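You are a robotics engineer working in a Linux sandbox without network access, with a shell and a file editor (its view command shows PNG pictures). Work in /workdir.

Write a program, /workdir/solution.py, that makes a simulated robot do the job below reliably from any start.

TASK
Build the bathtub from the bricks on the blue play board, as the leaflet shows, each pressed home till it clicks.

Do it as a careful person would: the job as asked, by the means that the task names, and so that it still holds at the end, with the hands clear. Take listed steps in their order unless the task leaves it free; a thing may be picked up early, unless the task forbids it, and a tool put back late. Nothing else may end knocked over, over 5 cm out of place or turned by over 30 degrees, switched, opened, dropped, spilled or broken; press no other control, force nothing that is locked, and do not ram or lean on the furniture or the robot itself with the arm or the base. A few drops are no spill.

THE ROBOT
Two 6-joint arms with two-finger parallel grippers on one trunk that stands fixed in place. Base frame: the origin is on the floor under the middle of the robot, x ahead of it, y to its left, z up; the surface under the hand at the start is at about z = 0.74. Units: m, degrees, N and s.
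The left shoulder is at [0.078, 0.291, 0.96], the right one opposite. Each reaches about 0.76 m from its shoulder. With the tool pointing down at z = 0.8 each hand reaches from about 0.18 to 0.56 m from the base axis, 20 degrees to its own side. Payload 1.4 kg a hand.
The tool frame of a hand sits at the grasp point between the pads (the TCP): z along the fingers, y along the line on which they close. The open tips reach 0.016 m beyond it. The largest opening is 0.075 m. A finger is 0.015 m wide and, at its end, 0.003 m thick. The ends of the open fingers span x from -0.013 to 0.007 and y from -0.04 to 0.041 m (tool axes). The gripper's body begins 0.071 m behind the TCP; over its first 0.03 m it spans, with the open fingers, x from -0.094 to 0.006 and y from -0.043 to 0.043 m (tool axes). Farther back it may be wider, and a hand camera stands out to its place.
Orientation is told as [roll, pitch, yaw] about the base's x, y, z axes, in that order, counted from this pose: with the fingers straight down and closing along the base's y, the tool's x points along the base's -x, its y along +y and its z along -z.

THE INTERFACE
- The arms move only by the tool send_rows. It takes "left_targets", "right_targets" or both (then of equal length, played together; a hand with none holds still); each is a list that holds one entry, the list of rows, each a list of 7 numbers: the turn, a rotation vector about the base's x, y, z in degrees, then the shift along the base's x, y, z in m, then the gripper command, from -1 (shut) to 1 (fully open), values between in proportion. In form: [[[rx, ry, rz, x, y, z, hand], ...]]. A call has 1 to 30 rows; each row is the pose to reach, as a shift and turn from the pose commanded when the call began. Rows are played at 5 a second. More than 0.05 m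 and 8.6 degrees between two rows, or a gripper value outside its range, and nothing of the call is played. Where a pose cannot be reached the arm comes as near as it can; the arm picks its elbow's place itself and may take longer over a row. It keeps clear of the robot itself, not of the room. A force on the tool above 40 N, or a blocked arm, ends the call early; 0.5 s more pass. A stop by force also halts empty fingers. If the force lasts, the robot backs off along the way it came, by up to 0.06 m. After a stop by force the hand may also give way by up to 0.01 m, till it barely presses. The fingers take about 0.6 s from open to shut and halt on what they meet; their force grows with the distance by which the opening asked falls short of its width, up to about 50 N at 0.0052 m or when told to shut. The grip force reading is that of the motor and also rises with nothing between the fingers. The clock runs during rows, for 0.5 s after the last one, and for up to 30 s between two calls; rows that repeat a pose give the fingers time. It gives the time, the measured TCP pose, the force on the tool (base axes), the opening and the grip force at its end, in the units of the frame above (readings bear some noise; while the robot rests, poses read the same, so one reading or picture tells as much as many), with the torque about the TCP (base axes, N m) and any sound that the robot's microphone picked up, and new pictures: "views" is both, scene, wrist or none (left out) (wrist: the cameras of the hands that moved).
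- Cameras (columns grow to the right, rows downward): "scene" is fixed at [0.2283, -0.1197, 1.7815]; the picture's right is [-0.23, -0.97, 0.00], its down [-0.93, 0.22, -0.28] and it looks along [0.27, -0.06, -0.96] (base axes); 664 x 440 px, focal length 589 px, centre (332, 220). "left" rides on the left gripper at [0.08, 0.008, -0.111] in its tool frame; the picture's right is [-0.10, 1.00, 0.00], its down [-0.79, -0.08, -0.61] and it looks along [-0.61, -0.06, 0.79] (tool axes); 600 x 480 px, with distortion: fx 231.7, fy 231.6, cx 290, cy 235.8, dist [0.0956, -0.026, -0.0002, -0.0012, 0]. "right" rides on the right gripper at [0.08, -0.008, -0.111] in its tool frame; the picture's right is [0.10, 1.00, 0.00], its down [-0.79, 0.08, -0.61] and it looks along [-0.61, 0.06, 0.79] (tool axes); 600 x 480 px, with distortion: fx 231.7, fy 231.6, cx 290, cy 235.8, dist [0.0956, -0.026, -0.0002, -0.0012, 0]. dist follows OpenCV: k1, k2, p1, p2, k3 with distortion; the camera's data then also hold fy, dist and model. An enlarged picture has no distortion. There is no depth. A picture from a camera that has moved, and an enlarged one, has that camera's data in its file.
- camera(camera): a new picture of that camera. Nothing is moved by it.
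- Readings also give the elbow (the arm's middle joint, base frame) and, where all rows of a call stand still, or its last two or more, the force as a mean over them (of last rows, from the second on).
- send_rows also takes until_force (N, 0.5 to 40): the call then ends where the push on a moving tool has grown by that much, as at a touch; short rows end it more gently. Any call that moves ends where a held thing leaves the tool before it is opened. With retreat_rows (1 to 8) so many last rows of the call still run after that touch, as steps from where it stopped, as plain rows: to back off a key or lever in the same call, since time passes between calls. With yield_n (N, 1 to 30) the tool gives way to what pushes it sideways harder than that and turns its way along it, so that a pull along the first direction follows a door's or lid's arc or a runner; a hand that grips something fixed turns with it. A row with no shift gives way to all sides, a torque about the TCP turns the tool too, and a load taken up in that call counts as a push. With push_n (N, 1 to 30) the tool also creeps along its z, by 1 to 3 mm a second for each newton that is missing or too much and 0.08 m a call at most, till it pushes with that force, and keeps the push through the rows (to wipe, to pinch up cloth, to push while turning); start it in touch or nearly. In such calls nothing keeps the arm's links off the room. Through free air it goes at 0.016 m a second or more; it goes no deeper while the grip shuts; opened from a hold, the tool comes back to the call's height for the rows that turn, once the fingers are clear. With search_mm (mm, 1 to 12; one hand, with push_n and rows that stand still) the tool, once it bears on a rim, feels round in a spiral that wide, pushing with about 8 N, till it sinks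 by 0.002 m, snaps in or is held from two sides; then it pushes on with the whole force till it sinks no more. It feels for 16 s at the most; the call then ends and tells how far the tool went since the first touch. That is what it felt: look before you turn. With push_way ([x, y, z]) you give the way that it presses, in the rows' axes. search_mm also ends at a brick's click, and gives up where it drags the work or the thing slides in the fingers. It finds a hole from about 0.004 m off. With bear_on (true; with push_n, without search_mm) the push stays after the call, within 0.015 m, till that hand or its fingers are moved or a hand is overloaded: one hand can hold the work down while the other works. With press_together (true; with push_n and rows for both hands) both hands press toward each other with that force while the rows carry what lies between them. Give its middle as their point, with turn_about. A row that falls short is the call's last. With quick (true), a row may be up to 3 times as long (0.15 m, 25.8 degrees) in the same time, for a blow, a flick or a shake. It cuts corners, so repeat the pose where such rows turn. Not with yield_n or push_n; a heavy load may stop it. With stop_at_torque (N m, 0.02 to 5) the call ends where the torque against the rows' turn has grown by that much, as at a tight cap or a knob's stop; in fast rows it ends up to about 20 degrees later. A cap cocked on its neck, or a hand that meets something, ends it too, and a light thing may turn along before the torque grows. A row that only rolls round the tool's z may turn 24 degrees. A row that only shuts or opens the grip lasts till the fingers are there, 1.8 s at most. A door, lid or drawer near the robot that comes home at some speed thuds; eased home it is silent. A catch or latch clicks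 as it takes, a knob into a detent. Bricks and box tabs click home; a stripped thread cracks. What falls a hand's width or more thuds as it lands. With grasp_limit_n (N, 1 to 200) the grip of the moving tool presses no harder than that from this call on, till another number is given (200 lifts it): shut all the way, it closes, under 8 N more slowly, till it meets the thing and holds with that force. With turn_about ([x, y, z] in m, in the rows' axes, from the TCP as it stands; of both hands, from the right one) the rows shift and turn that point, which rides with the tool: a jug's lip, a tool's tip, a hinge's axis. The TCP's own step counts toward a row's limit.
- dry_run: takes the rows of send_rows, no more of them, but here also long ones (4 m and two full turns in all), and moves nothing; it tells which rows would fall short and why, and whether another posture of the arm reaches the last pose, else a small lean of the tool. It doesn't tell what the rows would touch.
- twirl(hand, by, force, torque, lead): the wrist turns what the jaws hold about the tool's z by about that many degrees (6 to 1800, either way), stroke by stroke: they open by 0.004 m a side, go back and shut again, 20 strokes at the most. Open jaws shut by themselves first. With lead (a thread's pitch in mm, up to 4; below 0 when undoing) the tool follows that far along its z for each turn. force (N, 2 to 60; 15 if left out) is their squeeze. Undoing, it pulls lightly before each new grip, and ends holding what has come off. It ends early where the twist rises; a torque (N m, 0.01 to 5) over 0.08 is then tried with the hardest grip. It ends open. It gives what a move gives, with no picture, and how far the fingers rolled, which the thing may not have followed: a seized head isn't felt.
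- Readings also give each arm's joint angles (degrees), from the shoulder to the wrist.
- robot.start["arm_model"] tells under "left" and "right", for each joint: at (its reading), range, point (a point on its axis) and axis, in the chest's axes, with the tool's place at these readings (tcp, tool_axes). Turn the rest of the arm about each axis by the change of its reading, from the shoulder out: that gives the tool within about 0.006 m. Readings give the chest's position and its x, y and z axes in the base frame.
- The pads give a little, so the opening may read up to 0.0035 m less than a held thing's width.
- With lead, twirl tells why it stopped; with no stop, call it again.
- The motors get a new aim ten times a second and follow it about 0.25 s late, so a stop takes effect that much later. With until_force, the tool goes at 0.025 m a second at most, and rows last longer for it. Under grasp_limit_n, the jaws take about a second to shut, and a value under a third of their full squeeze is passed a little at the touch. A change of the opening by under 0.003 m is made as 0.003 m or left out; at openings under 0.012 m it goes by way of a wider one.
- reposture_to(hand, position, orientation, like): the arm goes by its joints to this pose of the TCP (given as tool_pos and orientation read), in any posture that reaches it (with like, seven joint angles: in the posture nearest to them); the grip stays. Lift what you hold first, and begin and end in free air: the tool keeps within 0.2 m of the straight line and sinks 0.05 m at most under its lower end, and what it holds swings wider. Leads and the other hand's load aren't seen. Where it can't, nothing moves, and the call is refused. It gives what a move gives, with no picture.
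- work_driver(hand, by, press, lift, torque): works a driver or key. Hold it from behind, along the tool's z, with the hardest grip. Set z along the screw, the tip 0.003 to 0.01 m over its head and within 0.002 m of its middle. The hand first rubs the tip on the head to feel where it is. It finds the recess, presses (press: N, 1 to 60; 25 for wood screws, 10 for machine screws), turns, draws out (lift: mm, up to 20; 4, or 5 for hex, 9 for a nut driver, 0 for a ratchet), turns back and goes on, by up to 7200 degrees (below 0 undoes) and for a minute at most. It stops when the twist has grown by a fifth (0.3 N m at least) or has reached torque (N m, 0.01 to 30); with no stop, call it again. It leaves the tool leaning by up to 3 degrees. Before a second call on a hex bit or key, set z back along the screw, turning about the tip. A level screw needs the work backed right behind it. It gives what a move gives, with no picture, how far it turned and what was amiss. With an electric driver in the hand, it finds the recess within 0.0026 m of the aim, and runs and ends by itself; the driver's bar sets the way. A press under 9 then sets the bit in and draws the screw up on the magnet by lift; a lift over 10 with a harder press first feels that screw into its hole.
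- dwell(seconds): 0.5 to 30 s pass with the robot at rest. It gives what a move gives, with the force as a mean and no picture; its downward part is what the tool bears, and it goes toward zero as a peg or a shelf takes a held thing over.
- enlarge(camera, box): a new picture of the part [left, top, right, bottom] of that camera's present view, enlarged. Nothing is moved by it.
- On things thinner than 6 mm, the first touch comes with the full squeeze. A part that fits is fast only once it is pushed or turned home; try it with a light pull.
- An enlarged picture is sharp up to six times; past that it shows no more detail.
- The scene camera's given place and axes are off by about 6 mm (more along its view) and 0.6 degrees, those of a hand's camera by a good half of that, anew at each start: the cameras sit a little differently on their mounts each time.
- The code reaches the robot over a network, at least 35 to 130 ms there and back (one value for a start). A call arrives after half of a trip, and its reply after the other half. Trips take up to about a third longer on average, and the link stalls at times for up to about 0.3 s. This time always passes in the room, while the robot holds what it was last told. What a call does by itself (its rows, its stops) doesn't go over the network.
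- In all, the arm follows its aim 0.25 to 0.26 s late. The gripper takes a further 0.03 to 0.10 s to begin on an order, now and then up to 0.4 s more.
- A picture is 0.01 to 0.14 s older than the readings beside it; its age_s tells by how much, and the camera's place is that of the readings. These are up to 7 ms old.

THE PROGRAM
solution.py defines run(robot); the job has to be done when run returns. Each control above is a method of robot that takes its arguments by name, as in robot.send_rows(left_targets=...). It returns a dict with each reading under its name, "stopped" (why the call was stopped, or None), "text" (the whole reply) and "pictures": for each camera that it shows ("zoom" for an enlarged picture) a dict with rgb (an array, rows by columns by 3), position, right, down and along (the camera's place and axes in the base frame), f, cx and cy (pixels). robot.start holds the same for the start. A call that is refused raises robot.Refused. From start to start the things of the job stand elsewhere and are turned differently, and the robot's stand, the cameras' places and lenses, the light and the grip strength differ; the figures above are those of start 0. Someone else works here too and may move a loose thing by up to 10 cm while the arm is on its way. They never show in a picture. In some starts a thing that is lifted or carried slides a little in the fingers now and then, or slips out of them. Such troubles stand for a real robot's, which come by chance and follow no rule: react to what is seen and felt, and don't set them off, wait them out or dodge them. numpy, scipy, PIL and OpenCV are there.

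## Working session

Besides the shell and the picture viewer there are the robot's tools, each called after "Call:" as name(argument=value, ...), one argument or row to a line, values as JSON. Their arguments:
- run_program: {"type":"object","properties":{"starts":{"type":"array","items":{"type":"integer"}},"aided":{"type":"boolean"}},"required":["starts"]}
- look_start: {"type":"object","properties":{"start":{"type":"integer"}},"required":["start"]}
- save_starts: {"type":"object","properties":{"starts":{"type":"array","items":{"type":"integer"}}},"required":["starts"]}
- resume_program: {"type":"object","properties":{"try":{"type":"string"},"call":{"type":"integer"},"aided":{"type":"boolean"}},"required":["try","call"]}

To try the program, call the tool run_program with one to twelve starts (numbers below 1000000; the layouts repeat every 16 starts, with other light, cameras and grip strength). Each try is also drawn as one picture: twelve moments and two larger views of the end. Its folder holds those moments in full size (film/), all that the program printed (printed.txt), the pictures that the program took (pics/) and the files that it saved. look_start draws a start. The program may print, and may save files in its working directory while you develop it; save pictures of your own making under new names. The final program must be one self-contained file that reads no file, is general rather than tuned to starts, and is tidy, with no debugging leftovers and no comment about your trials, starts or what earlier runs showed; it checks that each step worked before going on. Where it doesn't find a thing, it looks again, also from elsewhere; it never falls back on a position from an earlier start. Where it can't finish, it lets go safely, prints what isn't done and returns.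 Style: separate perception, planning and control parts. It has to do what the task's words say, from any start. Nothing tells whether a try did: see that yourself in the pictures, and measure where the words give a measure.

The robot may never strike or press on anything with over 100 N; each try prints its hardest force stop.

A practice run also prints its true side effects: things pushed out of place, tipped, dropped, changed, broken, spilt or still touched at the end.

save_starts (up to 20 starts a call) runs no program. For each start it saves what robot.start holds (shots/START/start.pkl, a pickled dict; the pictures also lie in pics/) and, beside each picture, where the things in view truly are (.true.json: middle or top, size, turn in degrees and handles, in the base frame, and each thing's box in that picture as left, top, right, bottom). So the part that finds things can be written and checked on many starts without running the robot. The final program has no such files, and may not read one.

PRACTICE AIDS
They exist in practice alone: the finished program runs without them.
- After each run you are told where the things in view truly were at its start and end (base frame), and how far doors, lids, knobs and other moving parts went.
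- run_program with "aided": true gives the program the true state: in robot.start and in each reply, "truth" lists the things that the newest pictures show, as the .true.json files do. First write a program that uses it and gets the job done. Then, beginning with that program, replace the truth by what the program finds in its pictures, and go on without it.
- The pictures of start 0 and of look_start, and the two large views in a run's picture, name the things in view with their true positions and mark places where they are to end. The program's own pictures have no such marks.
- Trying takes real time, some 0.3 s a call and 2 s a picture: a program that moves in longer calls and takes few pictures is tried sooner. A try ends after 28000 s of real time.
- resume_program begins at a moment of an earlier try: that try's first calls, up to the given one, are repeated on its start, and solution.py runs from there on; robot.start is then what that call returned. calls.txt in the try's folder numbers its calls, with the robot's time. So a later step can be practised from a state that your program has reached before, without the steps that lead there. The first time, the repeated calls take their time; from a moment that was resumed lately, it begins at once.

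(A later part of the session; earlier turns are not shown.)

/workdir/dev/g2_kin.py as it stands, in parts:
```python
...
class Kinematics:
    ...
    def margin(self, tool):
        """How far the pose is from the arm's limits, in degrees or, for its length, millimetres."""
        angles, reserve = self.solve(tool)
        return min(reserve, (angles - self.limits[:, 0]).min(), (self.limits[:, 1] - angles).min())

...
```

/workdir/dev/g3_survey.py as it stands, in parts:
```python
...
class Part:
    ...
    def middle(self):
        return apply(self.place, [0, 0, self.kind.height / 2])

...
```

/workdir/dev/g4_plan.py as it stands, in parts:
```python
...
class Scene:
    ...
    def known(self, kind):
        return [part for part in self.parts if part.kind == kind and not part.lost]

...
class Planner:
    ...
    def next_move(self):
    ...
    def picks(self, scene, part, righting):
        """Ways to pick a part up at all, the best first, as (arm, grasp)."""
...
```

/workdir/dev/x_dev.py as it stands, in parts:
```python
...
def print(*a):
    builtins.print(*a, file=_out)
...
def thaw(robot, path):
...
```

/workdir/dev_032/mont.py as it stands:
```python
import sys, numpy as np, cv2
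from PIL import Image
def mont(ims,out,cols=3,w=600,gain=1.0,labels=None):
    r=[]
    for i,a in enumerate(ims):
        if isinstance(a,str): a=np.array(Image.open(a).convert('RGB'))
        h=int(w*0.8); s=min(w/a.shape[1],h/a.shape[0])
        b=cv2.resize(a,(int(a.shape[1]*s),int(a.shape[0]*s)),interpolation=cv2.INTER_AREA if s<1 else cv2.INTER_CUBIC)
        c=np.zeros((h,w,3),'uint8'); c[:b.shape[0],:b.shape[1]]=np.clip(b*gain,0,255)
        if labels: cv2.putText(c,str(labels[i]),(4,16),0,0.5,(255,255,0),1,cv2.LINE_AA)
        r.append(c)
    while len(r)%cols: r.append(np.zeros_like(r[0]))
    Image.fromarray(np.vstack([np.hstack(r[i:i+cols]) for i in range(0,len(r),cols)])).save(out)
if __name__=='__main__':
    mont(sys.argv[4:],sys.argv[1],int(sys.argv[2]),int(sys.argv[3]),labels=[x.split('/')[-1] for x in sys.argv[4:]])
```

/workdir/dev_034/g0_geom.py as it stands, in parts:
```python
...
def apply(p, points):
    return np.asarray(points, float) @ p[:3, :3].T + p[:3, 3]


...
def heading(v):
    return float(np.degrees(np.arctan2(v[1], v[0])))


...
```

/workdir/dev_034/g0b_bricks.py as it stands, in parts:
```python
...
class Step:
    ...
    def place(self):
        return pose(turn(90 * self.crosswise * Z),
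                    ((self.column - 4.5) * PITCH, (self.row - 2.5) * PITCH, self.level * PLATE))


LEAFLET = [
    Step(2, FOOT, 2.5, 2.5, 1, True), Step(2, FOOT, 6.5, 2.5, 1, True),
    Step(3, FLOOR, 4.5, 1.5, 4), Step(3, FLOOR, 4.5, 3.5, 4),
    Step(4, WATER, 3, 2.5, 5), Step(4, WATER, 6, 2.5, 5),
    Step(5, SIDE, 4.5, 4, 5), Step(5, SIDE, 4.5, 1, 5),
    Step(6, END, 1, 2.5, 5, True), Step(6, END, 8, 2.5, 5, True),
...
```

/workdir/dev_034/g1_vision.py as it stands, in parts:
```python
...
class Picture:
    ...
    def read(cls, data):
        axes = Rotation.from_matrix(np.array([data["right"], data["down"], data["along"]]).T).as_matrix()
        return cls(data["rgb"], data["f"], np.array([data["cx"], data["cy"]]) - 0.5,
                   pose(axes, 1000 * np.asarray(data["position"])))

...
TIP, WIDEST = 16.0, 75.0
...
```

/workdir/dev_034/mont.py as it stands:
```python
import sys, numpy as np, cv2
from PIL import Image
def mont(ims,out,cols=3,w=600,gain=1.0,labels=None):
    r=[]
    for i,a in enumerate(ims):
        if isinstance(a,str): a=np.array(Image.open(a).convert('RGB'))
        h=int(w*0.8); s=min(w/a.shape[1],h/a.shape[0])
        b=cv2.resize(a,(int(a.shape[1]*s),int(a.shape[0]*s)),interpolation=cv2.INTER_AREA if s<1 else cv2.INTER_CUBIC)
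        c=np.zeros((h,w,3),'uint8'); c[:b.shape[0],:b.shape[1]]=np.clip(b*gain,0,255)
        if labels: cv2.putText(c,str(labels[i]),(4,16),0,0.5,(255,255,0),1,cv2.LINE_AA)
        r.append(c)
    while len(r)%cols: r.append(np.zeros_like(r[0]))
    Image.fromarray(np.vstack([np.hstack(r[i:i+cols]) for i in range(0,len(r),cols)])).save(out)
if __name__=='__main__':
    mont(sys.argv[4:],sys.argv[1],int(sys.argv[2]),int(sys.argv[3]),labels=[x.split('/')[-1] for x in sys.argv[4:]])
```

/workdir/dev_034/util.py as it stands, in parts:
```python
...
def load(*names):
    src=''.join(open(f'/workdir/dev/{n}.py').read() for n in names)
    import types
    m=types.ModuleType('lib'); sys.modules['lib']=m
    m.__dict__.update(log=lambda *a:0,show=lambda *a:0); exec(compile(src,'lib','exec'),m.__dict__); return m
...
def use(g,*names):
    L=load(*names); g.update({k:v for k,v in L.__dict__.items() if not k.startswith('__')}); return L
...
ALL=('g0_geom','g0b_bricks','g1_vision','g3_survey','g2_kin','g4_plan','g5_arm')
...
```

```bash
cd /workdir/dev; cat g5_arm.py; cat x_dev.py; cat mk.sh; cat /tmp/sum.sh /tmp/e.py /tmp/e1.py /tmp/r.py
```

```text
# =============================================================================
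# Control: one arm with its gripper and its camera
# =============================================================================

FRICTION = np.array([0.24, 0.84, 0.52, 0.38, 0.4, 0.34])
STIFFNESS = np.array([80.0, 80.0, 80.0, 10.0, 10.0, 10.0])
TRIMMING = [1, 3, 4, 5]
SPRING_BACK = 2.5


class Setback(Exception):
    """A step did not go as planned, and the table has to be looked at again."""


class Stopped(Setback):
    """The robot ended a move by itself, as it does when something holds the tool back."""


class Arm:
    """Moves by joint angles, allowing for friction and for the error of its readings."""

    def __init__(self, robot, side):
        start = robot.start
        self.robot, self.side, self.reply = robot, side, start
        self.kinematics = Kinematics(start["arm_model"][side], 1000 * np.array(start["chest position"]))
        self.commanded, self.opening = read_pose(start, side), WIDEST
        self.lens = {key: value for key, value in start["pictures"][side].items() if key != "rgb"}
        self.tool_in_camera = inverse(Picture.read(start["pictures"][side]).camera) @ self.commanded
        self.error, self.friction = np.zeros(6), FRICTION.copy()
        self.slack, self.trimmed, self.lift = np.array([0.8 * FRICTION] * 2), np.zeros(6), 1.0
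        self.slack[:, 1] = 1.2, 0.7
        self.clicks, self.pops, self.adrift, self.calibrated = 0, 0, True, False

    @property
    def angles(self):
        return np.delete(self.reply[self.side + "_joint angles"], 2)

    @property
    def width(self):
        return 1000 * self.reply[self.side + "_gripper_width"]

    @property
    def pose(self):
        return self.pose_at(self.angles)

    @property
    def camera(self):
        return self.pose @ inverse(self.tool_in_camera)

    def _error_at(self, tool):
        return (self.error.reshape(2, 3) @ turn(self.kinematics.bearing(tool) * Z).T).ravel()

    def pose_at(self, angles):
        read = self.kinematics.forward(angles)
        return nudged(read, self._error_at(read))

    def angles_for(self, tool):
        return self.kinematics.solve(nudged(tool, -self._error_at(tool)))[0]

    def margin(self, tool):
        return self.kinematics.margin(nudged(tool, -self._error_at(tool)))

    def correct(self, tool):
        """Take this as the true pose of the tool."""
        read = self.kinematics.forward(self.angles)
        self.error = (difference(tool, read).reshape(2, 3) @ turn(self.kinematics.bearing(read) * Z)).ravel()

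    def send(self, commands, opening=None):
        """Play joint commands, a row each, with more rows in between where a step is too long."""
        self.opening = self.opening if opening is None else min(opening, WIDEST)
        poses = [self.commanded]
        for command in commands:
            last, goal = poses[-1], self.kinematics.attainable(command)
            step = difference(goal, last)
            count = int(max(norm(step[:3]) / 48, norm(step[3:]) / 8.2)) + 1
            poses += [blend(last, goal, (i + 1) / count) for i in range(count)]
        for start in range(1, len(poses), 30):
            batch = poses[start:start + 30]
            steps = [difference(p, self.commanded) for p in batch]
            rows = [[*step[3:].tolist(), *(step[:3] / 1000).tolist(), 2 * self.opening / WIDEST - 1] for step in steps]
            self.reply = self.robot.send_rows(**{self.side + "_targets": [rows]})
            self.clicks += str(self.reply.get("heard")).count("click")
            self.pops += str(self.reply.get("heard")).count("pop")
            if self.reply.get('heard') or 'held' in str(self.reply['stopped']): log('  HEARD', self.reply.get('heard'), self.reply['stopped'])
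            self.commanded = batch[-1]
            self.adrift |= "out of reach" in self.reply["text"]
            if "out of reach" in self.reply["text"]: log('  OUT OF REACH')
            if self.reply["stopped"]:
                self.commanded, self.adrift = read_pose(self.reply, self.side), True
                raise Stopped(f"the {self.side} arm {self.reply['stopped'].split(';')[0]}")

    def anchor(self):
        """Rows count from the last command, which any stop leaves unsure: give the present pose outright."""
        if self.adrift:
            here = self.reply
            try:
                self.reply = self.robot.reposture_to(
                    hand=self.side, position=here[self.side + "_tool_pos"],
                    orientation=here[self.side + "_orientation"], like=here[self.side + "_joint angles"])
            except self.robot.Refused:
                return
            self.commanded, self.adrift = read_pose(here, self.side), False

    def follow(self, path, opening=None, free=True):
        """Run through joint angles. In free air, learn the joints' friction; else a stop just means a touch."""
        steps = np.diff([self.angles, *path], axis=0)
        commands, way = [], np.zeros(6)
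        for angles, step in zip(path, steps):
            way = np.where(np.abs(step) > 0.03, np.sign(step), way)
            commands.append(angles + self.friction * way)
        if not free:
            return self.push(commands + commands[-1:], opening)
        self.send(commands + commands[-1:], opening)
        if not self.adrift and path[-1][2] > 45:
            short = np.clip(path[-1] - self.angles, -0.5, 0.5) * (np.abs(steps[-3:].sum(0)) > 0.8)
            self.friction = np.clip(self.friction + 0.1 * way * short, 0.6 * FRICTION, 1.6 * FRICTION)

    def push(self, commands, opening=None):
        """Play commands against something that bears the tool; after a stop, the arm springs back a little."""
        try:
            self.send(commands, opening)
        except Stopped as e:
            log('  push stopped', str(e)[30:90])
            self.commanded = shift(0, 0, -SPRING_BACK) @ self.commanded
            self.rest(rows=1)

    def glide(self, *goals, pace=12.0, opening=None, free=True):
        """Move the tool along straight lines, by pace millimetres a row."""
        path, last = [], self.pose
        for goal in goals:
            path += [self.angles_for(p) for p in straight(last, goal, pace)]
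            last = goal
        self.follow(path, opening, free)

    def rest(self, opening=None, rows=2):
        """Stop pushing, and then set the fingers."""
        self.send([self.angles] * rows, opening)

    def lower(self, goal, depth=25):
        """Go down to a pose and on, by so much at most, till something bears the tool."""
        last = np.inf
        for extra in range(4, depth, 6):
            self.glide(shift(0, 0, -extra) @ goal, pace=7, free=False)
            height = self.pose[2, 3]
            if height > goal[2, 3] - extra + 7 or height > last - 2.5:
                break
            last = height
        self.rest(rows=1)

    def trim(self, point, error, again, landing):
        """Mend a small error (x, y, z, yaw) at a point by kicks that overcome the joints' friction.

        With landing, the tool hops: the shoulder lifts it a little and sets it down again.
        With again, the error is what the last trim left, and the kicks are tuned by it."""
        angles, tool = self.angles, self.pose
        local = shift(*apply(inverse(tool), point))
        effects = np.array([difference(self.pose_at(angles + step) @ local, tool @ local)[[0, 1, 2, 5]]
                            for step in np.eye(6)[TRIMMING]]).T
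        change = np.zeros(6)
        change[TRIMMING] = np.linalg.solve(effects, -np.asarray(error))
        if again:
            self._tune(change, landing)
        drop, change[1] = change[1], change[1] * (not landing)
        way = np.sign(change) * (np.abs(change) > 0.05)
        self.trimmed = change * np.abs(way)
        kick = angles + way * (self.slack[(way > 0) * 1, range(6)] + np.minimum(np.abs(change), 0.6)) + self.trimmed
        hold, shoulder = angles + self.trimmed, np.eye(6)[1]
        if landing:
            up, down = -(self.friction[1] + self.lift) * shoulder, (self.friction[1] + max(drop, 0)) * shoulder
            self.push([angles + up, kick + up, kick + up, hold + down, hold + down + 0.6 * shoulder])
        else:
            self.push([kick, kick, hold])

    def _tune(self, left, landing):
        way = np.sign(self.trimmed)
        if landing and np.abs(left - self.trimmed)[3:5].max() < 0.035:
            self.lift = min(self.lift + 0.2, 2.5)
            return
        self.lift -= 0.03 * landing
        for joint in np.flatnonzero(way):
            index = int(way[joint] > 0), joint
            self.slack[index] = np.clip(self.slack[index] + np.clip(0.6 * way[joint] * left[joint], -0.15, 0.15),
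                                        0, 2.5 * FRICTION[joint])

    def press(self, point, force, righting=(0, 0, 0)):
        """Press straight down through a point for a moment, while the tool turns about it by righting."""
        angles, tool, pivot = self.angles, self.pose, shift(*point)
        change = self.angles_for(pivot @ pose(turn(righting)) @ inverse(pivot) @ tool) - self.angles_for(tool)
        change += self.friction * np.clip(change / 0.2, -1, 1) * [1, 0, 0, 0, 1, 1]
        bend = np.degrees(self.kinematics.torques(angles, point, -force * Z) / STIFFNESS)
        self.push([angles + change + share * bend for share in (0.3, 0.6, 0.85, 1, 1, 1, 0.5, 0.05)])
        log('press', force, 'right', np.array(righting), 'dq', self.angles - angles, self.reply.get('heard'))

    def picture(self, points, border=0.0):
        """An enlarged picture that shows these points of the room and a border around them, the gripper masked."""
        camera = self.camera
        points = apply(inverse(camera), np.vstack([points + border * way for way in (X, -X, Y, -Y)]))
        flat = np.clip(points[:, :2] / np.maximum(points[:, 2:], 20), -1.3, 1.3)
        square = (flat ** 2).sum(1, keepdims=True)
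        k1, k2 = self.lens["dist"][:2]
        pixels = self.lens["f"] * flat * (1 + k1 * square + k2 * square ** 2) + [self.lens["cx"], self.lens["cy"]]
        size = np.array(self.robot.start["pictures"][self.side]["rgb"].shape[1::-1])
        half = np.minimum(size / 2, size / 2 * max(1 / 6, (np.ptp(pixels, axis=0) / size).max()))
        middle = np.clip((pixels.min(0) + pixels.max(0)) / 2, half, size - half)
        box = np.r_[middle - half, middle + half].round().astype(int).tolist()
        picture = Picture.read(self.robot.enlarge(camera=self.side, box=box)["pictures"]["zoom"])
        picture.camera = camera
        picture.blocked = gripper_mask(picture, self.tool_in_camera, self.width)
        return picture

    def calibrate(self):
        """Find out how the camera sits on the gripper, from the look of the fingers."""
        shots = []
        for opening in (WIDEST, 22.0):
            self.rest(opening)
            picture = self.picture(apply(self.pose, list(product((-25, 15), (-62, 62), (-35, 25)))))
            picture.blocked[:] = 0
            shots.append((picture, self.width))
        score, tool = locate_fingers(shots, self.tool_in_camera)
        if score > 0.5:
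            self.tool_in_camera, self.calibrated = tool, True

    def top_view(self):
        """The table under the camera as seen from straight above."""
        foot = self.camera[:3, 3] * [1, 1, 0] + STUD_LEVEL * Z
        frame = pose(turn(self.kinematics.bearing(self.pose) * Z), foot)
        tiles = [self.picture(apply(frame, list(product(outward, across, [0]))))
                 for outward in ((-125, 90), (80, 295)) for across in ((-185, 5), (-5, 185))]
        return top_view(tiles, self.camera)


# ---- development helpers ----
import pickle, builtins, os, time, sys, traceback
np.set_printoptions(suppress=True, linewidth=220, precision=2)
_out = open('out.txt', 'a', buffering=1)
def print(*a):
    builtins.print(*a, file=_out)
T0 = time.time()
class Rec:
    def __init__(s, robot): s.robot = robot; s.start = s.start0 = robot.start; s.log = []; s.Refused = robot.Refused; s.calls = 0
    def __getattr__(s, n):
        def f(**kw):
            r = getattr(s.robot, n)(**kw); s.calls += 1
            s.log.append((n, kw, {k: v for k, v in r.items() if k not in ('pictures', 'truth')})); return r
        return f
rec = Rec
log = print
_n = [0]
def show(picture, fit, tag):
    img = picture.rgb.copy(); img[picture.blocked > 0] = img[picture.blocked > 0] * 0.7
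    px = picture.project(apply(fit.place, fit.rows[:, :3]))
    for p, s in zip(px, fit.support): cv2.circle(img, tuple((np.clip(p, -99, 999) * 16).round().astype(int).tolist()), 9, (255, 255, 0) if s > .4 else (255, 0, 0), -1, cv2.LINE_AA, 4)
    _n[0] += 1; cv2.imwrite('d%03d_%s.jpg' % (_n[0], tag), img[..., ::-1]); _out.write('[%d]' % _n[0])
def keep(view, found):
    _n[0] += 1; pickle.dump(dict(rgb=view.rgb, f=view.f, centre=view.centre, camera=view.camera, blocked=view.blocked), open('v%03d.pkl' % _n[0], 'wb'))
    print('[%d] view' % _n[0], ' '.join('%s%d:%d' % (p.kind.colour[:2], len(p.kind.studs), 100 * p.evidence) for p in found))
def dump(b):
    pickle.dump(b.right.robot.log, open('log.pkl', 'wb')); return 'END rt %.0f' % (time.time() - T0)
def freeze(b):
    robot = b.right.robot
    if time.time() - T0 > CAP or os.path.exists('/tmp/stop') or os.path.exists('stop'): raise Defeat('of the time cap')
    if b.scene.tub is None: return ''
    def part(p): return dict(kind=KINDS.index(p.kind), place=p.place, evidence=p.evidence, level=p.level, lost=p.lost, view=id(p.view) if p.view is not None else None)
    def arm(a): return {k: (v if k != 'reply' else {x: y for x, y in v.items() if x not in ('pictures', 'arm_model')}) for k, v in a.__dict__.items() if k not in ('robot', 'kinematics')}
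    d = dict(arms=[arm(a) for a in b.arms], board=b.scene.board.__dict__, loose=[part(p) for p in b.scene.loose], tub=part(b.scene.tub), built=b.scene.built,
             fastened=b.fastened, active=b.active.side, moved=b.planner.sitings[0])
    if not os.path.exists('start.pkl'): pickle.dump(robot.start0, open('start.pkl', 'wb'))
    pickle.dump(d, open('s%04d.pkl' % robot.calls, 'wb')); return ''
def thaw(robot, path):
    d = pickle.load(open(path, 'rb')); robot.start = robot.start0 = pickle.load(open(os.path.dirname(path) + '/start.pkl', 'rb')); b = Builder(robot); views = {None: None}
    for a, s in zip(b.arms, d['arms']): a.__dict__.update(s)
    b.active = b.right if d['active'] == 'right' else b.left; b.planner.sitings[0] = d['moved']
    def part(p): k = KINDS[p['kind']]; return Part(k, p['place'], tub_model(d['built']) if k == BASE else model_of(k), p['evidence'], p['level'], False, views.setdefault(p['view'], object()), p['lost'])
    b.scene.__dict__.update(board=Board(**d['board']), loose=[part(p) for p in d['loose']], tub=part(d['tub']), built=d['built'])
    b.fastened = d.get('fastened', d['built'])
    if 'fastened' not in d: b.right.clicks = d['built']; b.left.clicks = 0
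    robot.calls = int(path[-8:-4]); return b
CAP = 9000
#!/bin/bash
cd /workdir/dev; cat g0_geom.py g0b_bricks.py g1_vision.py g3_survey.py g2_kin.py g4_plan.py g5_arm.py $(ls g6_*.py 2>/dev/null) "$@" > /workdir/solution.py; python -m py_compile /workdir/solution.py
#!/bin/bash
cd /workdir/runs; for r in $1_start*; do echo "== ${r:9}: $(grep -E 'DONE|HEARD.*(pop|held|thud)|TAMP|ANEW|ADOPT|UNS|Looking|Giving|CRASH|Not set|Not heard|bathtub|SHOVE|DRAGGED|OUT OF' $r/out.txt | sed -E 's/^DONE ([0-9]+) unclicked 0.*/\1/; s/^DONE ([0-9]+) unclicked (-?[0-9]+).*/\1(u\2)/; s/ *HEARD.*pop.*/POP/; s/ *HEARD.*held.*/SLIP/; s/ *HEARD.*thud.*/THUD/; s/^(TAMP|ADOPT|UNSUITED|SHOVE).*/\1/; s/Looking again, because (the )?/<</; s/ (brick|plate)//; s/ is not where it was./ gone>/; s/The bathtub.*/OK/; s/ t [0-9.]+$//; s/ +/ /g' | tr '\n' ' ' | cut -c1-900)"; done
_run = run
def run(robot):
    try: _run(robot)
    except Exception: log('CRASH', traceback.format_exc()[-1200:])
CAP = 11000
def run(robot):
    robot = rec(robot)
    b = thaw(robot, '/workdir/runs/032_start47/s0524.pkl')
    for a in b.arms: a.pops = 0
    b.right.pops = 1; b.fastened -= 1
    b.recover = lambda f=b.recover, n=[0]: (n.append(1), f() if len(n) > 2 else None)
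    try:
        try: b.build()
        except Defeat as d: print('DEFEAT', d)
        b.withdraw(); print('unclicked', b.unclicked); log(dump(b))
    except Exception: log('CRASH', traceback.format_exc()[-1200:])
```

```bash
cd /workdir/dev; sed -n 284,300p g3_survey.py; cat g0b_bricks.py; cat g2_kin.py; cat /tmp/b/td.py; cat util.py
```

```text
            part = Part(kind, place, model)
            part, _ = fit_part(masked, kind, model, settled(part, board, view.camera[:3, 3]), level)
            place = part.place
        before_leaflet = part.middle[0] < np.polyval(board.back, part.middle[1]) + 35
        if part.evidence > 0.58 and before_leaflet and has_colour(masked, part):
            found.append(part)
    return without_doubles(found)


def set_on(place, kind, spot):
    """The pose with this orientation that has the brick's middle over a spot and its lowest point on it."""
    points = np.vstack([kind.corners, kind.studs + (kind.height + STUD_HEIGHT) * Z]) @ place[:3, :3].T
    return pose(place[:3, :3], np.asarray(spot) - np.r_[points[:8, :2].mean(0), points[:, 2].min()])


def up_axis(place):
    """The axis of a brick's own frame that points most nearly upward."""


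# =============================================================================
# The bricks and the leaflet
# =============================================================================

PITCH, BRICK, PLATE = 16.0, 19.2, 6.4
STUD_HEIGHT, STUD_RADIUS, HOLE_RADIUS, PLAY = 4.15, 4.63, 2.9, 0.3
TABLE, BOARD = 740.0, 747.0
COLOURS = {"green": (10, 65, 22), "yellow": (170, 115, 10), "white": (190, 190, 190), "blue": (18, 43, 95),
           "pink": (160, 89, 118), "brown": (60, 35, 25), "purple": (48, 31, 76), "grey": (85, 85, 85),
           "red": (105, 24, 25)}


@dataclass(frozen=True)
class Kind:
    """A sort of brick. Its frame lies in the middle of its underside, with x along its length."""

    colour: str
    studs_x: int
    studs_y: int
    height: float
    round: bool = False

    def __str__(self):
        shape = "round brick" if self.round else "plate" if self.height == PLATE else "brick"
        return f"{self.colour} {self.studs_y}x{self.studs_x} {shape}"

    @property
    def half(self):
        return np.array([self.studs_x * PITCH / 2 - PLAY, self.studs_y * PITCH / 2 - PLAY, self.height / 2])

    @property
    def studs(self):
        return np.array([[(i - (self.studs_x - 1) / 2) * PITCH, (j - (self.studs_y - 1) / 2) * PITCH, 0]
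                         for i in range(self.studs_x) for j in range(self.studs_y)])

    @property
    def corners(self):
        return np.array(list(product((-1, 1), (-1, 1), (0, 2)))) * self.half

    @property
    def symmetry(self):
        """The smallest turn about its upright that leaves it looking the same."""
        return 180 if self.studs_x != self.studs_y else 90 if self.studs_x > 1 else 1


BASE = Kind("green", 10, 6, PLATE)
FOOT = Kind("yellow", 4, 2, BRICK)
FLOOR = Kind("white", 8, 2, PLATE)
WATER = Kind("blue", 3, 2, PLATE)
SIDE = Kind("white", 6, 1, BRICK)
END = Kind("white", 4, 1, BRICK)
BATHER = Kind("pink", 2, 2, BRICK, True)
TRAY = Kind("brown", 4, 1, PLATE)
SOAP = Kind("purple", 2, 1, BRICK)
PIPE = Kind("grey", 2, 1, BRICK)
HOT = Kind("red", 1, 1, BRICK, True)
COLD = Kind("blue", 1, 1, BRICK, True)
SPOUT = Kind("grey", 2, 2, BRICK)


@dataclass(frozen=True)
class Step:
    """A brick's place on the base: the column and row of its middle, and its height in plates."""

    number: int
    kind: Kind
    column: float
    row: float
    level: int
    crosswise: bool = False

    @property
    def place(self):
        return pose(turn(90 * self.crosswise * Z),
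                    ((self.column - 4.5) * PITCH, (self.row - 2.5) * PITCH, self.level * PLATE))


LEAFLET = [
    Step(2, FOOT, 2.5, 2.5, 1, True), Step(2, FOOT, 6.5, 2.5, 1, True),
    Step(3, FLOOR, 4.5, 1.5, 4), Step(3, FLOOR, 4.5, 3.5, 4),
    Step(4, WATER, 3, 2.5, 5), Step(4, WATER, 6, 2.5, 5),
    Step(5, SIDE, 4.5, 4, 5), Step(5, SIDE, 4.5, 1, 5),
    Step(6, END, 1, 2.5, 5, True), Step(6, END, 8, 2.5, 5, True),
    Step(7, BATHER, 3.5, 2.5, 6), Step(7, TRAY, 6, 2.5, 8, True),
    Step(8, SOAP, 6, 2.5, 9, True), Step(8, PIPE, 8, 2.5, 8, True),
    Step(9, COLD, 8, 4, 8), Step(9, HOT, 8, 1, 8),
    Step(10, PIPE, 8, 2.5, 11, True),
    Step(11, SPOUT, 7.5, 2.5, 14),
]
KINDS = [BASE, *dict.fromkeys(step.kind for step in LEAFLET)]


def is_symmetric(built):
    """Whether the tub with so many bricks looks the same after a half turn."""
    return all(replace(step, column=9 - step.column, row=5 - step.row) in LEAFLET[:built] for step in LEAFLET[:built])


def facing_right(place, built):
    """Of two poses in which the tub looks the same, the one with the tap end toward the robot's right."""
    return place @ spin(Z, 180) if is_symmetric(built) and place[1, 0] > 0 else place


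# =============================================================================
# Planning: reach, clearance, grasps and routes
# =============================================================================

POINTING_DOWN = np.diag([-1.0, 1.0, -1.0])


class Kinematics:
    """Joint angles to tool pose and back, for an arm whose joints 2 to 4 are parallel."""

    def __init__(self, model, chest):
        used = [i for i, (low, high) in enumerate(model["range"]) if high > low]
        self.rest, self.limits = np.array(model["at"])[used], np.array(model["range"])[used]
        self.points = 1000 * np.array(model["point"])[used] + chest
        self.axes = unit(np.array(model["axis"])[used])
        self.tool = pose(Rotation.from_matrix(np.array(model["tool_axes"]).T).as_matrix(),
                         1000 * np.array(model["tcp"]) + chest)
        self.foot = self.points[0, :2]
        self.wrist = self.points[4] + self.axes[4] * ((self.points[5] - self.points[4]) @ self.axes[4])
        self.outward = np.cross(self.axes[1], Z)
        self.wrist_in_tool = apply(inverse(self.tool), self.wrist)
        self.reach = np.linalg.norm(np.diff([*self.points[1:4], self.wrist], axis=0), axis=1).sum()

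    def forward(self, angles):
        result = np.eye(4)
        for point, axis, angle in zip(self.points, self.axes, angles - self.rest):
            rotation = turn(axis * angle)
            result = result @ pose(rotation, point - rotation @ point)
        return result @ self.tool

    def bearing(self, tool):
        return heading(tool[:2, 3] - self.foot)

    def torques(self, angles, point, force):
        """The joints' torques (N m) with which the tool exerts a force at a point."""
        result, link = [], np.eye(4)
        for origin, axis, angle in zip(self.points, self.axes, angles - self.rest):
            result.append(link[:3, :3] @ axis @ np.cross(point - apply(link, origin), force) / 1000)
            rotation = turn(axis * angle)
            link = link @ pose(rotation, origin - rotation @ origin)
        return np.array(result)

    def _flat(self, v):
        return complex(v @ self.outward, -v[2])

    @staticmethod
    def _swing(axis, a, b):
        return np.degrees(np.arctan2(axis @ np.cross(a, b), a @ b - (a @ axis) * (b @ axis)))

    def solve(self, tool):
        """Joint angles with the elbow up, and the arm's reserve of length (below 0: out of reach)."""
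        motion = tool @ inverse(self.tool)
        wrist = apply(motion, self.wrist) - self.points[0]
        pan = wrap(heading(wrist) - heading(self.wrist - self.points[0]))
        back = turn(-pan * Z)
        rotation, wrist = back @ motion[:3, :3], back @ wrist + self.points[0]
        bend, lean, roll = self.axes[1], self.axes[4], self.axes[5]
        aim = rotation @ roll
        side = np.sign(bend @ np.cross(lean, roll))
        fifth = side * np.degrees(np.arcsin(np.clip(aim @ bend, -1, 1)) - np.arcsin(roll @ bend))
        pitch = self._swing(bend, turn(lean * fifth) @ roll, aim)
        sixth = self._swing(roll, lean, (turn(bend * pitch) @ turn(lean * fifth)).T @ rotation @ lean)
        upper, lower = self._flat(self.points[2] - self.points[1]), self._flat(self.points[3] - self.points[2])
        span = self._flat(wrist - turn(bend * pitch) @ (self.wrist - self.points[3]) - self.points[1])
        cosine = (abs(span) ** 2 - abs(upper) ** 2 - abs(lower) ** 2) / (2 * abs(upper) * abs(lower))
        third = np.arccos(np.clip(cosine, -1, 1)) - np.angle(lower / upper)
        second, third = np.degrees([np.angle(span / (upper + lower * np.exp(1j * third))), third])
        angles = self.rest + [pan * self.axes[0, 2], second, third, pitch - second - third, fifth, sixth]
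        angles[3:] = wrap(angles[3:])
        return angles, abs(upper) + abs(lower) - abs(span)

    def within_reach(self, tool):
        """A quick test that rules out poses whose wrist is plainly too far away."""
        wrist = apply(tool, self.wrist_in_tool) - self.points[0]
        shoulder = self.points[1] - self.points[0]
        return np.hypot(norm(wrist[:2]) - norm(shoulder[:2]), wrist[2] - shoulder[2]) < self.reach - 15

    def margin(self, tool):
        """How far the pose is from the arm's limits, in degrees or, for its length, millimetres."""
        angles, reserve = self.solve(tool)
        return min(reserve, (angles - self.limits[:, 0]).min(), (self.limits[:, 1] - angles).min())

    def attainable(self, angles):
        """The tool's pose at these angles. If they pass the arm's limits, the tool leans outward to stay within."""
        tool = self.forward(angles)
        axis = turn(self.bearing(tool) * Z) @ -Y
        leaning = (pose(turn(lean * axis) @ tool[:3, :3], tool[:3, 3]) for lean in np.arange(0, 10, 0.25))
        tool = first(option for option in leaning if self.margin(option) > 0.5)
        return self.forward(np.clip(angles, *(self.limits + [0.5, -0.5]).T)) if tool is None else tool


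def read_pose(reply, side):
    rotation = Rotation.from_euler("xyz", reply[side + "_orientation"], degrees=True).as_matrix()
    return pose(rotation @ POINTING_DOWN, 1000 * np.array(reply[side + "_tool_pos"]))

import sys,time; sys.path.insert(0,'/workdir/dev')
from util import *
os.makedirs('/tmp/w',exist_ok=True); os.chdir('/tmp/w')
L=use(globals(),*ALL,'g6_build','x_dev')
import builtins; print=builtins.print
class R: Refused=KeyError
run='/workdir/runs/034_start55'
fs=sorted(glob.glob(run+'/s[0-9]*.pkl'))
rng=np.random.default_rng(0)
for want in eval(sys.argv[1]):
  f=[f for f in fs if pickle.load(open(f,'rb'))['built']==want][0]
  for dx,dy,yaw in ((35,15,-4),(70,0,10),(100,0,0),(50,80,-20),(50,-80,20),(0,100,0),(0,-100,0),(-30,0,0)):
    b=thaw(R(),f); t=b.scene.tub; t.place=nudged(t.place,np.r_[dx,dy,0,0,0,yaw])
    b.scene.loose=[p for p in b.scene.loose if p not in in_the_way(b.scene,t.place,25)]
    t0=time.time(); ok=b.planner.is_well_placed(t); m=first(map(b.planner.siting, b.planner.sites()[:4]))
    print(want,(dx,dy,yaw),'reach %.0f'%reach_over(b.right,t.place,want),ok,None if m is None else (m.arm.side,str(m.part.kind),None if m.goal is None else m.goal[:2,3].round(),(m.grasp.hold[:2,3]).round(),(m.start@m.grasp.hold)[:3,2].round(1),round(m.grasp.width)),'%.1fs'%(time.time()-t0))
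import pickle,sys,glob,os
sys.path.insert(0,'/workdir/dev')
from mont import mont
def load(*names):
    src=''.join(open(f'/workdir/dev/{n}.py').read() for n in names)
    import types
    m=types.ModuleType('lib'); sys.modules['lib']=m
    m.__dict__.update(log=lambda *a:0,show=lambda *a:0); exec(compile(src,'lib','exec'),m.__dict__); return m
import cv2,numpy as np
def draw(pic,rows,place,sup=None,img=None,s=1,col=(255,255,0)):
    img=cv2.resize(pic.rgb,None,fx=s,fy=s,interpolation=cv2.INTER_CUBIC) if img is None else img
    px=(pic.project(rows[:,:3]@place[:3,:3].T+place[:3,3])+.5)*s-.5
    for i,p in enumerate(px):
        if abs(p).max()>1e4: continue
        c=col if sup is None or sup[i]>.4 else (255,0,0)
        cv2.circle(img,tuple((p*16).round().astype(int)),10,c,-1,cv2.LINE_AA,4)
    return img
def use(g,*names):
    L=load(*names); g.update({k:v for k,v in L.__dict__.items() if not k.startswith('__')}); return L
np.set_printoptions(suppress=True,linewidth=200,precision=2)
import json
from PIL import Image
def rawpic(p):
    p=p[:-4] if p.endswith('.png') else p
    d=json.load(open(p+'.json')); d['rgb']=np.array(Image.open(p+'.png').convert('RGB')); return d
ALL=('g0_geom','g0b_bricks','g1_vision','g3_survey','g2_kin','g4_plan','g5_arm')
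def names(g): return {'green base':g['BASE'],'yellow':g['FOOT'],'white two-by-eight':g['FLOOR'],'blue two':g['WATER'],'white one-by-six':g['SIDE'],'white one-by-four':g['END'],'pink':g['BATHER'],'brown':g['TRAY'],'purple':g['SOAP'],'grey one':g['PIPE'],'red':g['HOT'],'blue round':g['COLD'],'grey two':g['SPOUT']}
```

```bash
cd /workdir/runs; grep -h -A14 '^PICK' 03[2-5]_start*/out.txt | grep -E '^PICK|shut w|UNSUITED|UNSTRAD|Looking' > /tmp/picks.txt; python - <<'E'
import re,glob,numpy as np
rows=[]
for f in sorted(glob.glob('/workdir/runs/03[1-5]_start*/out.txt')):
    L=open(f).read().split('\n')
    for i,l in enumerate(L):
        if l.startswith('PICK'):
            res='?'
            for m in L[i+1:i+60]:
                if m.startswith('PICK'): break
                if 'shut w' in m:
                    w,W=map(float,re.search(r'shut w ([\d.]+) of ([\d.]+)',m).groups()); res='ok' if -5<w-W<2.5 else 'NOCLOSE'; break
                if 'UNSUITED' in m: res='unsuited';break
                if 'UNSTRADDLED' in m: res='unstraddled';break
                if 'Looking' in m: res='gone';break
            z=np.array(re.search(r'tool z \[(.*?)\]',l).group(1).split(),float) if 'tool z' in l else np.array([0,0,-1])
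            rows.append((f.split('/')[-2],l,res,np.degrees(np.arccos(-z[2]))))
from collections import Counter
print(len(rows),Counter(r[2] for r in rows))
for r in rows:
    if r[2] in('NOCLOSE','unstraddled'): print(r[0],r[2],'%.0f'%r[3],r[1][:130])
print(Counter((int(round(r[3]/5)*5),r[2]=='ok') for r in rows if r[2] in('ok','NOCLOSE')))
E
```

```text
1267 Counter({'ok': 1136, 'gone': 77, 'unstraddled': 42, 'unsuited': 6, 'NOCLOSE': 4, '?': 2})
032_start36 unstraddled 0 PICK blue 2x3 plate right at [ 379.77 -277.56  743.2 ] tilt 0 studs tool z [-0. -0. -1.] t 240.3
032_start37 unstraddled 0 PICK brown 1x4 plate right at [386.42 -46.64 743.2 ] tilt 0  tool z [ 0.  0. -1.] t 658.5
032_start37 unstraddled 0 PICK red 1x1 round brick right at [ 390.37 -219.3   749.6 ] tilt 0  tool z [-0.  0. -1.] t 1021.3
032_start39 unstraddled 0 PICK brown 1x4 plate right at [379.  -25.  743.2] tilt 0  tool z [ 0. -0. -1.] t 610.8
032_start40 unstraddled 24 PICK yellow 2x4 brick left at [635.16 143.66 756.6 ] tilt 0  tool z [ 0.42 -0.   -0.91] t 24.8
032_start41 unstraddled 18 PICK grey 1x2 brick right at [424.48  36.27 754.39] tilt 18  tool z [ 0.3   0.01 -0.95] t 936.6
032_start41 unstraddled 16 PICK grey 1x2 brick right at [428.8   32.21 754.19] tilt 17  tool z [ 0.29 -0.02 -0.96] t 984.9
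032_start41 unstraddled 14 PICK grey 1x2 brick right at [450.14  57.49 797.02] tilt 13  tool z [ 0.22  0.02 -0.97] t 1011.7
032_start41 NOCLOSE 35 PICK grey 1x2 brick left at [448.78 225.76 753.75] tilt 180  tool z [ 0.57  0.02 -0.82] t 1125.4
032_start41 NOCLOSE 35 PICK grey 1x2 brick left at [456.89 219.82 753.75] tilt 180  tool z [ 0.57  0.02 -0.82] t 1155.6
032_start42 unstraddled 0 PICK blue 1x1 round brick right at [ 390.95 -321.59  749.6 ] tilt 0  tool z [-0.  0. -1.] t 898.9
032_start42 unstraddled 0 PICK blue 1x1 round brick right at [ 384.86 -322.14  749.6 ] tilt 0  tool z [-0.  0. -1.] t 923.9
032_start42 unstraddled 0 PICK blue 1x1 round brick right at [ 391.91 -320.38  749.6 ] tilt 0  tool z [-0.  0. -1.] t 1002.1
032_start42 unstraddled 0 PICK blue 1x1 round brick right at [ 385.22 -323.93  749.6 ] tilt 0  tool z [ 0. -0. -1.] t 1029.2
032_start42 unstraddled 35 PICK grey 1x2 brick left at [ 275.79 -278.29  747.67] tilt 90  tool z [ 0.36 -0.45 -0.82] t 684.6
032_start42 unstraddled 35 PICK grey 1x2 brick left at [ 269.87 -278.5   747.67] tilt 90  tool z [ 0.34 -0.46 -0.82] t 1393.1
032_start43 unstraddled 40 PICK white 1x6 brick left at [627.5   99.69 756.6 ] tilt 0  tool z [ 0.53  0.36 -0.77] t 262.9
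032_start43 unstraddled 35 PICK pink 2x2 round brick left at [616.05  13.2  756.6 ] tilt 0  tool z [ 0.43 -0.38 -0.82] t 461.9
032_start43 unstraddled 41 PICK grey 1x2 brick left at [618.1  -62.11 756.6 ] tilt 0  tool z [ 0.54 -0.36 -0.76] t 953.4
032_start44 unstraddled 0 PICK blue 2x3 plate right at [ 392.46 -395.35  743.2 ] tilt 0 studs tool z [ 0. -0. -1.] t 311.4
034_start48 unstraddled 0 PICK white 2x8 plate right at [373.15 -77.91 743.2 ] tilt 0 studs tool z [-0. -0. -1.] t 217.9
034_start48 unstraddled 0 PICK blue 1x1 round brick right at [ 392.82 -291.39  749.6 ] tilt 0  tool z [-0.  0. -1.] t 912.4
034_start48 unstraddled 0 PICK blue 1x1 round brick right at [ 391.11 -267.77  749.6 ] tilt 0  tool z [-0.  0. -1.] t 985.2
034_start48 unstraddled 0 PICK blue 1x1 round brick right at [ 390.79 -269.12  749.6 ] tilt 0  tool z [ 0.  0. -1.] t 1010.6
034_start48 unstraddled 0 PICK blue 1x1 round brick right at [ 388.36 -266.42  749.6 ] tilt 0  tool z [ 0.  0. -1.] t 1029.6
034_start48 unstraddled 0 PICK blue 1x1 round brick right at [ 388.07 -267.08  749.6 ] tilt 0  tool z [ 0. -0. -1.] t 1045.5
034_start48 unstraddled 0 PICK blue 1x1 round brick right at [ 389.06 -266.88  749.6 ] tilt 0  tool z [-0. -0. -1.] t 1061.2
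034_start48 unstraddled 0 PICK blue 1x1 round brick right at [ 389.51 -267.29  749.6 ] tilt 0  tool z [-0. -0. -1.] t 1076.9
034_start48 unstraddled 0 PICK blue 1x1 round brick right at [ 388.78 -267.18  749.6 ] tilt 0  tool z [ 0.  0. -1.] t 1092.3
034_start48 unstraddled 0 PICK blue 1x1 round brick right at [ 389.59 -267.01  749.6 ] tilt 0  tool z [-0.  0. -1.] t 1107.9
034_start48 unstraddled 0 PICK blue 1x1 round brick right at [ 390.02 -267.27  749.6 ] tilt 0  tool z [ 0. -0. -1.] t 1123.5
034_start48 unstraddled 0 PICK blue 1x1 round brick right at [ 389.83 -266.96  749.6 ] tilt 0  tool z [-0.  0. -1.] t 1139.0
034_start48 unstraddled 0 PICK blue 1x1 round brick right at [ 389.56 -268.87  749.6 ] tilt 0  tool z [ 0.  0. -1.] t 1155.1
034_start49 unstraddled 0 PICK brown 1x4 plate left at [510.97 170.83 743.2 ] tilt 0  tool z [-0. -0. -1.] t 479.5
034_start49 unstraddled 0 PICK brown 1x4 plate left at [514.95 145.41 743.2 ] tilt 0  tool z [-0.  0. -1.] t 706.9
034_start49 unstraddled 0 PICK brown 1x4 plate left at [517.6  144.66 743.2 ] tilt 0  tool z [-0.  0. -1.] t 728.0
034_start49 unstraddled 0 PICK brown 1x4 plate right at [415.64  85.92 743.2 ] tilt 0  tool z [ 0. -0. -1.] t 1030.1
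034_start56 unstraddled 24 PICK yellow 2x4 brick left at [634.53 143.89 756.6 ] tilt 0  tool z [ 0.42 -0.   -0.91] t 24.4
034_start58 unstraddled 0 PICK yellow 2x4 brick left at [468.45 154.24 756.6 ] tilt 0  tool z [ 0.  0. -1.] t 110.0
034_start58 unstraddled 0 PICK brown 1x4 plate right at [388.6  -45.22 743.2 ] tilt 0  tool z [ 0.  0. -1.] t 668.7
035_start60 unstraddled 0 PICK blue 2x3 plate right at [ 392.31 -407.03  743.2 ] tilt 0 studs tool z [ 0. -0. -1.] t 358.7
035_start62 NOCLOSE 22 PICK grey 2x2 brick right at [ 641.44 -249.58  756.6 ] tilt 0  tool z [ 0.37 -0.07 -0.93] t 979.9
035_start62 NOCLOSE 22 PICK grey 2x2 brick right at [ 664.4  -251.57  756.6 ] tilt 0  tool z [ 0.37 -0.04 -0.93] t 998.9
035_start65 unstraddled 30 PICK white 1x6 brick left at [601.53  26.83 756.6 ] tilt 0  tool z [ 0.48 -0.13 -0.87] t 445.4
035_start65 unstraddled 24 PICK red 1x1 round brick left at [582.51  66.33 756.6 ] tilt 0  tool z [ 0.21 -0.37 -0.91] t 1016.5
035_start67 unstraddled 0 PICK blue 2x3 plate right at [ 380.47 -302.6   743.2 ] tilt 0 studs tool z [ 0. -0. -1.] t 391.8
Counter({(0, True): 769, (10, True): 72, (30, True): 65, (35, True): 60, (25, True): 56, (15, True): 47, (20, True): 41, (40, True): 25, (35, False): 2, (20, False): 2, (45, True): 1})
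```

```bash
cd /workdir/runs/035_start62; ls | head -5; ls film | head -20; grep -n -E '^PICK|Looking|Giving|== call|shut w' out.txt | tail -32 | cut -c1-160; cat /workdir/shots/0/pics/*scene*.true.json 2>/dev/null | python -c "
import json,sys
d=json.load(sys.stdin)
for t in (d if isinstance(d,list) else d.get('things',d)):
    if 'leaf' in str(t) or 'board' in str(t): print(t)
"
```

```text
calls.txt
d006_sight.jpg
d007_sight.jpg
d008_sight.jpg
d009_sight.jpg
00_0s.png
01_51s.png
02_83s.png
03_123s.png
04_180s.png
05_251s.png
06_391s.png
07_543s.png
08_706s.png
09_830s.png
10_970s.png
11_1109s.png
1131:== call 788 cpu 77 rt 4207 
1132:PICK grey 2x2 brick right at [ 664.4  -251.57  756.6 ] tilt 0  tool z [ 0.37 -0.04 -0.93] t 998.9
1140:  shut w 8.0 of 31.4 from 51
1141:Looking again, because the fingers did not close on the grey 2x2 brick.
1145:== call 808 cpu 79 rt 4280 
1146:PICK grey 2x2 brick right at [ 665.41 -254.46  756.6 ] tilt 0  tool z [ 0.57 -0.07 -0.82] t 1022.8
1149:Looking again, because the grey 2x2 brick is not where it was.
1153:== call 822 cpu 83 rt 4341 
1154:Looking again, because no grasp leads on toward setting the grey 2x2 brick.
1158:== call 828 cpu 84 rt 4359 
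1159:Looking again, because no grasp leads on toward setting the grey 2x2 brick.
1163:== call 834 cpu 89 rt 4376 
1164:Looking again, because no grasp leads on toward setting the grey 2x2 brick.
1168:== call 840 cpu 90 rt 4397 
1169:Looking again, because no grasp leads on toward setting the grey 2x2 brick.
1173:== call 846 cpu 91 rt 4411 
1174:Looking again, because no grasp leads on toward setting the grey 2x2 brick.
1179:== call 852 cpu 92 rt 4424 
1180:Looking again, because no grasp leads on toward setting the grey 2x2 brick.
1185:== call 858 cpu 93 rt 4435 
1186:Looking again, because no grasp leads on toward setting the grey 2x2 brick.
1191:== call 864 cpu 94 rt 4447 
1192:Looking again, because no grasp leads on toward setting the grey 2x2 brick.
1197:== call 870 cpu 94 rt 4456 
1198:Looking again, because no grasp leads on toward setting the grey 2x2 brick.
1203:== call 876 cpu 95 rt 4464 
1204:Looking again, because no grasp leads on toward setting the grey 2x2 brick.
1209:== call 882 cpu 96 rt 4475 
1210:Looking again, because no grasp leads on toward setting the grey 2x2 brick.
1215:== call 888 cpu 96 rt 4487 
1216:Looking again, because no grasp leads on toward setting the grey 2x2 brick.
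1218:Giving up, because no move leads on.
```

View /workdir/start0/pics/000_scene.png

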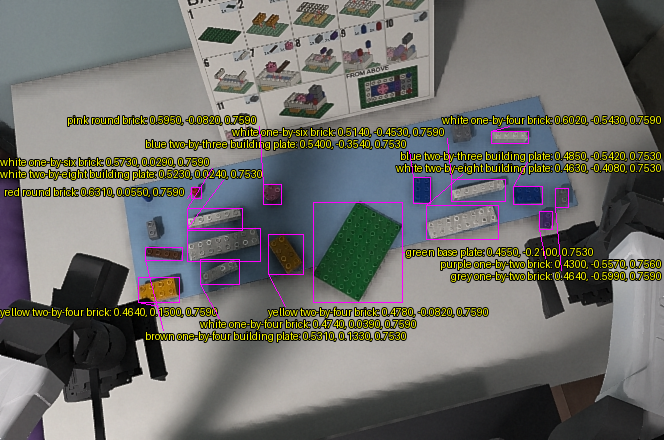

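```bash
cd /workdir/runs/035_start62; grep -B1 -E '^PICK grey 2x2' out.txt | cut -c1-150; cat > /tmp/b/te.py <<'E'
import sys,time; sys.path.insert(0,'/workdir/dev')
from util import *
os.makedirs('/tmp/w',exist_ok=True); os.chdir('/tmp/w')
L=use(globals(),*ALL,'g6_build','x_dev')
import builtins; print=builtins.print
class R: Refused=KeyError
def desc(g,part):
    t=g.hold; roll=np.degrees(np.arcsin(t[2,1])); pitch=np.degrees(np.arcsin(t[2,0]/np.cos(np.radians(roll))))
    tips=[apply(t,[0,s*g.width/2,TIP])[2] for s in(-1,1)]
    return 'roll %.0f pitch %.0f tips %.1f %.1f cost %.1f w %.0f'%(roll,pitch,*tips,g.cost,g.width)
for f in sys.argv[1:]:
    b=thaw(R(),'/workdir/runs/'+f); sc=b.scene
    print(f,[(str(p.kind),p.middle.round(),round(heading(p.place[:3,0]))) for p in sc.loose],'back',np.polyval(sc.board.back,-250), 'tub',sc.tub.middle.round())
    t0=time.time(); m=b.planner.next_move(); print('move',None if m is None else (m.arm.side,desc(m.grasp,m.part)),'%.1fs'%(time.time()-t0))
    part=sc.known(LEAFLET[sc.built].kind)[0]
    for i,(arm,g) in enumerate(b.planner.picks(sc,part,True)):
        if i<14: print('  ',arm.side,desc(g,part),'margin %.0f'%arm.margin(part.place@g.hold),(part.place@g.hold)[:3,2])
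E
ls s07*.pkl s08*.pkl | tr '\n' ' '
```

```text
== call 771 cpu 74 rt 4159 
PICK grey 2x2 brick right at [ 641.44 -249.58  756.6 ] tilt 0  tool z [ 0.37 -0.07 -0.93] t 979.9
--
== call 788 cpu 77 rt 4207 
PICK grey 2x2 brick right at [ 664.4  -251.57  756.6 ] tilt 0  tool z [ 0.37 -0.04 -0.93] t 998.9
--
== call 808 cpu 79 rt 4280 
PICK grey 2x2 brick right at [ 665.41 -254.46  756.6 ] tilt 0  tool z [ 0.57 -0.07 -0.82] t 1022.8
s0702.pkl s0729.pkl s0748.pkl s0771.pkl s0788.pkl s0808.pkl s0822.pkl s0828.pkl s0834.pkl s0840.pkl s0846.pkl s0852.pkl s0858.pkl s0864.pkl s0870.pkl s0876.pkl s0882.pkl s0888.pkl 
```

```bash
python /tmp/b/te.py 035_start62/s0771.pkl 035_start62/s0822.pkl; cat /workdir/shots/0/pics/*scene*true.json | head -c 1500; grep -il leaflet /workdir/shots/*/pics/*true.json | head -3
```

```text
035_start62/s0771.pkl [('grey 2x2 brick', array([ 641., -250.,  757.]), 170)] back 670.2347424292719 tub [ 487. -201.  750.]
move ('right', 'roll -22 pitch 0 tips 24.4 12.6 cost 26.4 w 31') 1.2s
   right roll -22 pitch 0 tips 24.4 12.6 cost 26.4 w 31 margin 26 [ 0.37 -0.07 -0.93]
   right roll -22 pitch 0 tips 28.4 16.6 cost 27.4 w 31 margin 25 [ 0.37 -0.07 -0.93]
   right roll -14 pitch -21 tips 21.2 13.6 cost 28.0 w 31 margin 23 [ 0.31  0.28 -0.91]
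   right roll -22 pitch 0 tips 24.4 12.6 cost 28.1 w 31 margin 24 [ 0.37 -0.07 -0.93]
   right roll -22 pitch 0 tips 24.4 12.6 cost 28.1 w 31 margin 27 [ 0.37 -0.07 -0.93]
   right roll -22 pitch 0 tips 19.4 7.6 cost 28.4 w 31 margin 26 [ 0.37 -0.07 -0.93]
   right roll -22 pitch -5 tips 24.9 13.2 cost 28.9 w 31 margin 32 [ 0.38  0.01 -0.92]
   right roll -14 pitch -21 tips 25.2 17.6 cost 29.0 w 31 margin 23 [ 0.31  0.28 -0.91]
   right roll -22 pitch 0 tips 28.4 16.6 cost 29.1 w 31 margin 23 [ 0.37 -0.07 -0.93]
   right roll -22 pitch 0 tips 28.4 16.6 cost 29.1 w 31 margin 26 [ 0.37 -0.07 -0.93]
   right roll -14 pitch -21 tips 21.2 13.6 cost 29.7 w 31 margin 22 [ 0.31  0.28 -0.91]
   right roll -14 pitch -21 tips 21.2 13.6 cost 29.7 w 31 margin 24 [ 0.31  0.28 -0.91]
   right roll -22 pitch -5 tips 28.9 17.2 cost 29.9 w 31 margin 32 [ 0.38  0.01 -0.92]
   right roll -14 pitch -21 tips 16.2 8.6 cost 30.0 w 31 margin 24 [ 0.31  0.28 -0.91]
035_start62/s0822.pkl [('grey 2x2 brick', array([ 693., -256.,  754.]), -4)] back 670.2347424292719 tub [ 488. -201.  750.]
move None 0.2s
{"time_s": 0.0, "things": [{"name": "green base plate", "centre": [0.455, -0.21, 0.753], "size": [0.16, 0.096, 0.011], "yaw": -44.0, "tilt": 0, "foot_top_z": [0.747, 0.758], "box": [313, 202, 402, 302]}, {"name": "yellow two-by-four brick", "centre": [0.478, -0.082, 0.759], "size": [0.064, 0.032, 0.023], "yaw": -160.0, "tilt": 0, "foot_top_z": [0.747, 0.771], "box": [268, 234, 303, 274]}, {"name": "yellow two-by-four brick", "centre": [0.464, 0.15, 0.759], "size": [0.064, 0.032, 0.023], "yaw": -89.0, "tilt": 0, "foot_top_z": [0.747, 0.771], "box": [138, 277, 179, 302]}, {"name": "white two-by-eight building plate", "centre": [0.463, -0.408, 0.753], "size": [0.128, 0.032, 0.011], "yaw": -88.0, "tilt":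 0, "foot_top_z": [0.747, 0.758], "box": [426, 205, 498, 239]}, {"name": "white two-by-eight building plate", "centre": [0.523, 0.024, 0.753], "size": [0.128, 0.032, 0.011], "yaw": 91.0, "tilt": 0, "foot_top_z": [0.747, 0.758], "box": [187, 228, 260, 261]}, {"name": "blue two-by-three building plate", "centre": [0.485, -0.542, 0.753], "size": [0.048, 0.032, 0.011], "yaw": 78.0, "tilt": 0, "foot_top_z": [0.747, 0.758], "box": [513, 186, 542, 204]}, {"name": "blue two-by-three building plate", "centre": [0.54, -0.354, 0.753], "size": [0.048, 0.032, 0.011], "yaw": 165.0, "tilt": 0, "foot_top_z": [0.747, 0.758], "box": [413, 177, 430, 203]}, {"name": "white one-by-six brick", "centre": [0.514, -0.453, 0.759], "size": [0.096, 0.016, 0.023], "yaw": 90.0, "tilt": 0, "foot_top_z": [0.747,
```

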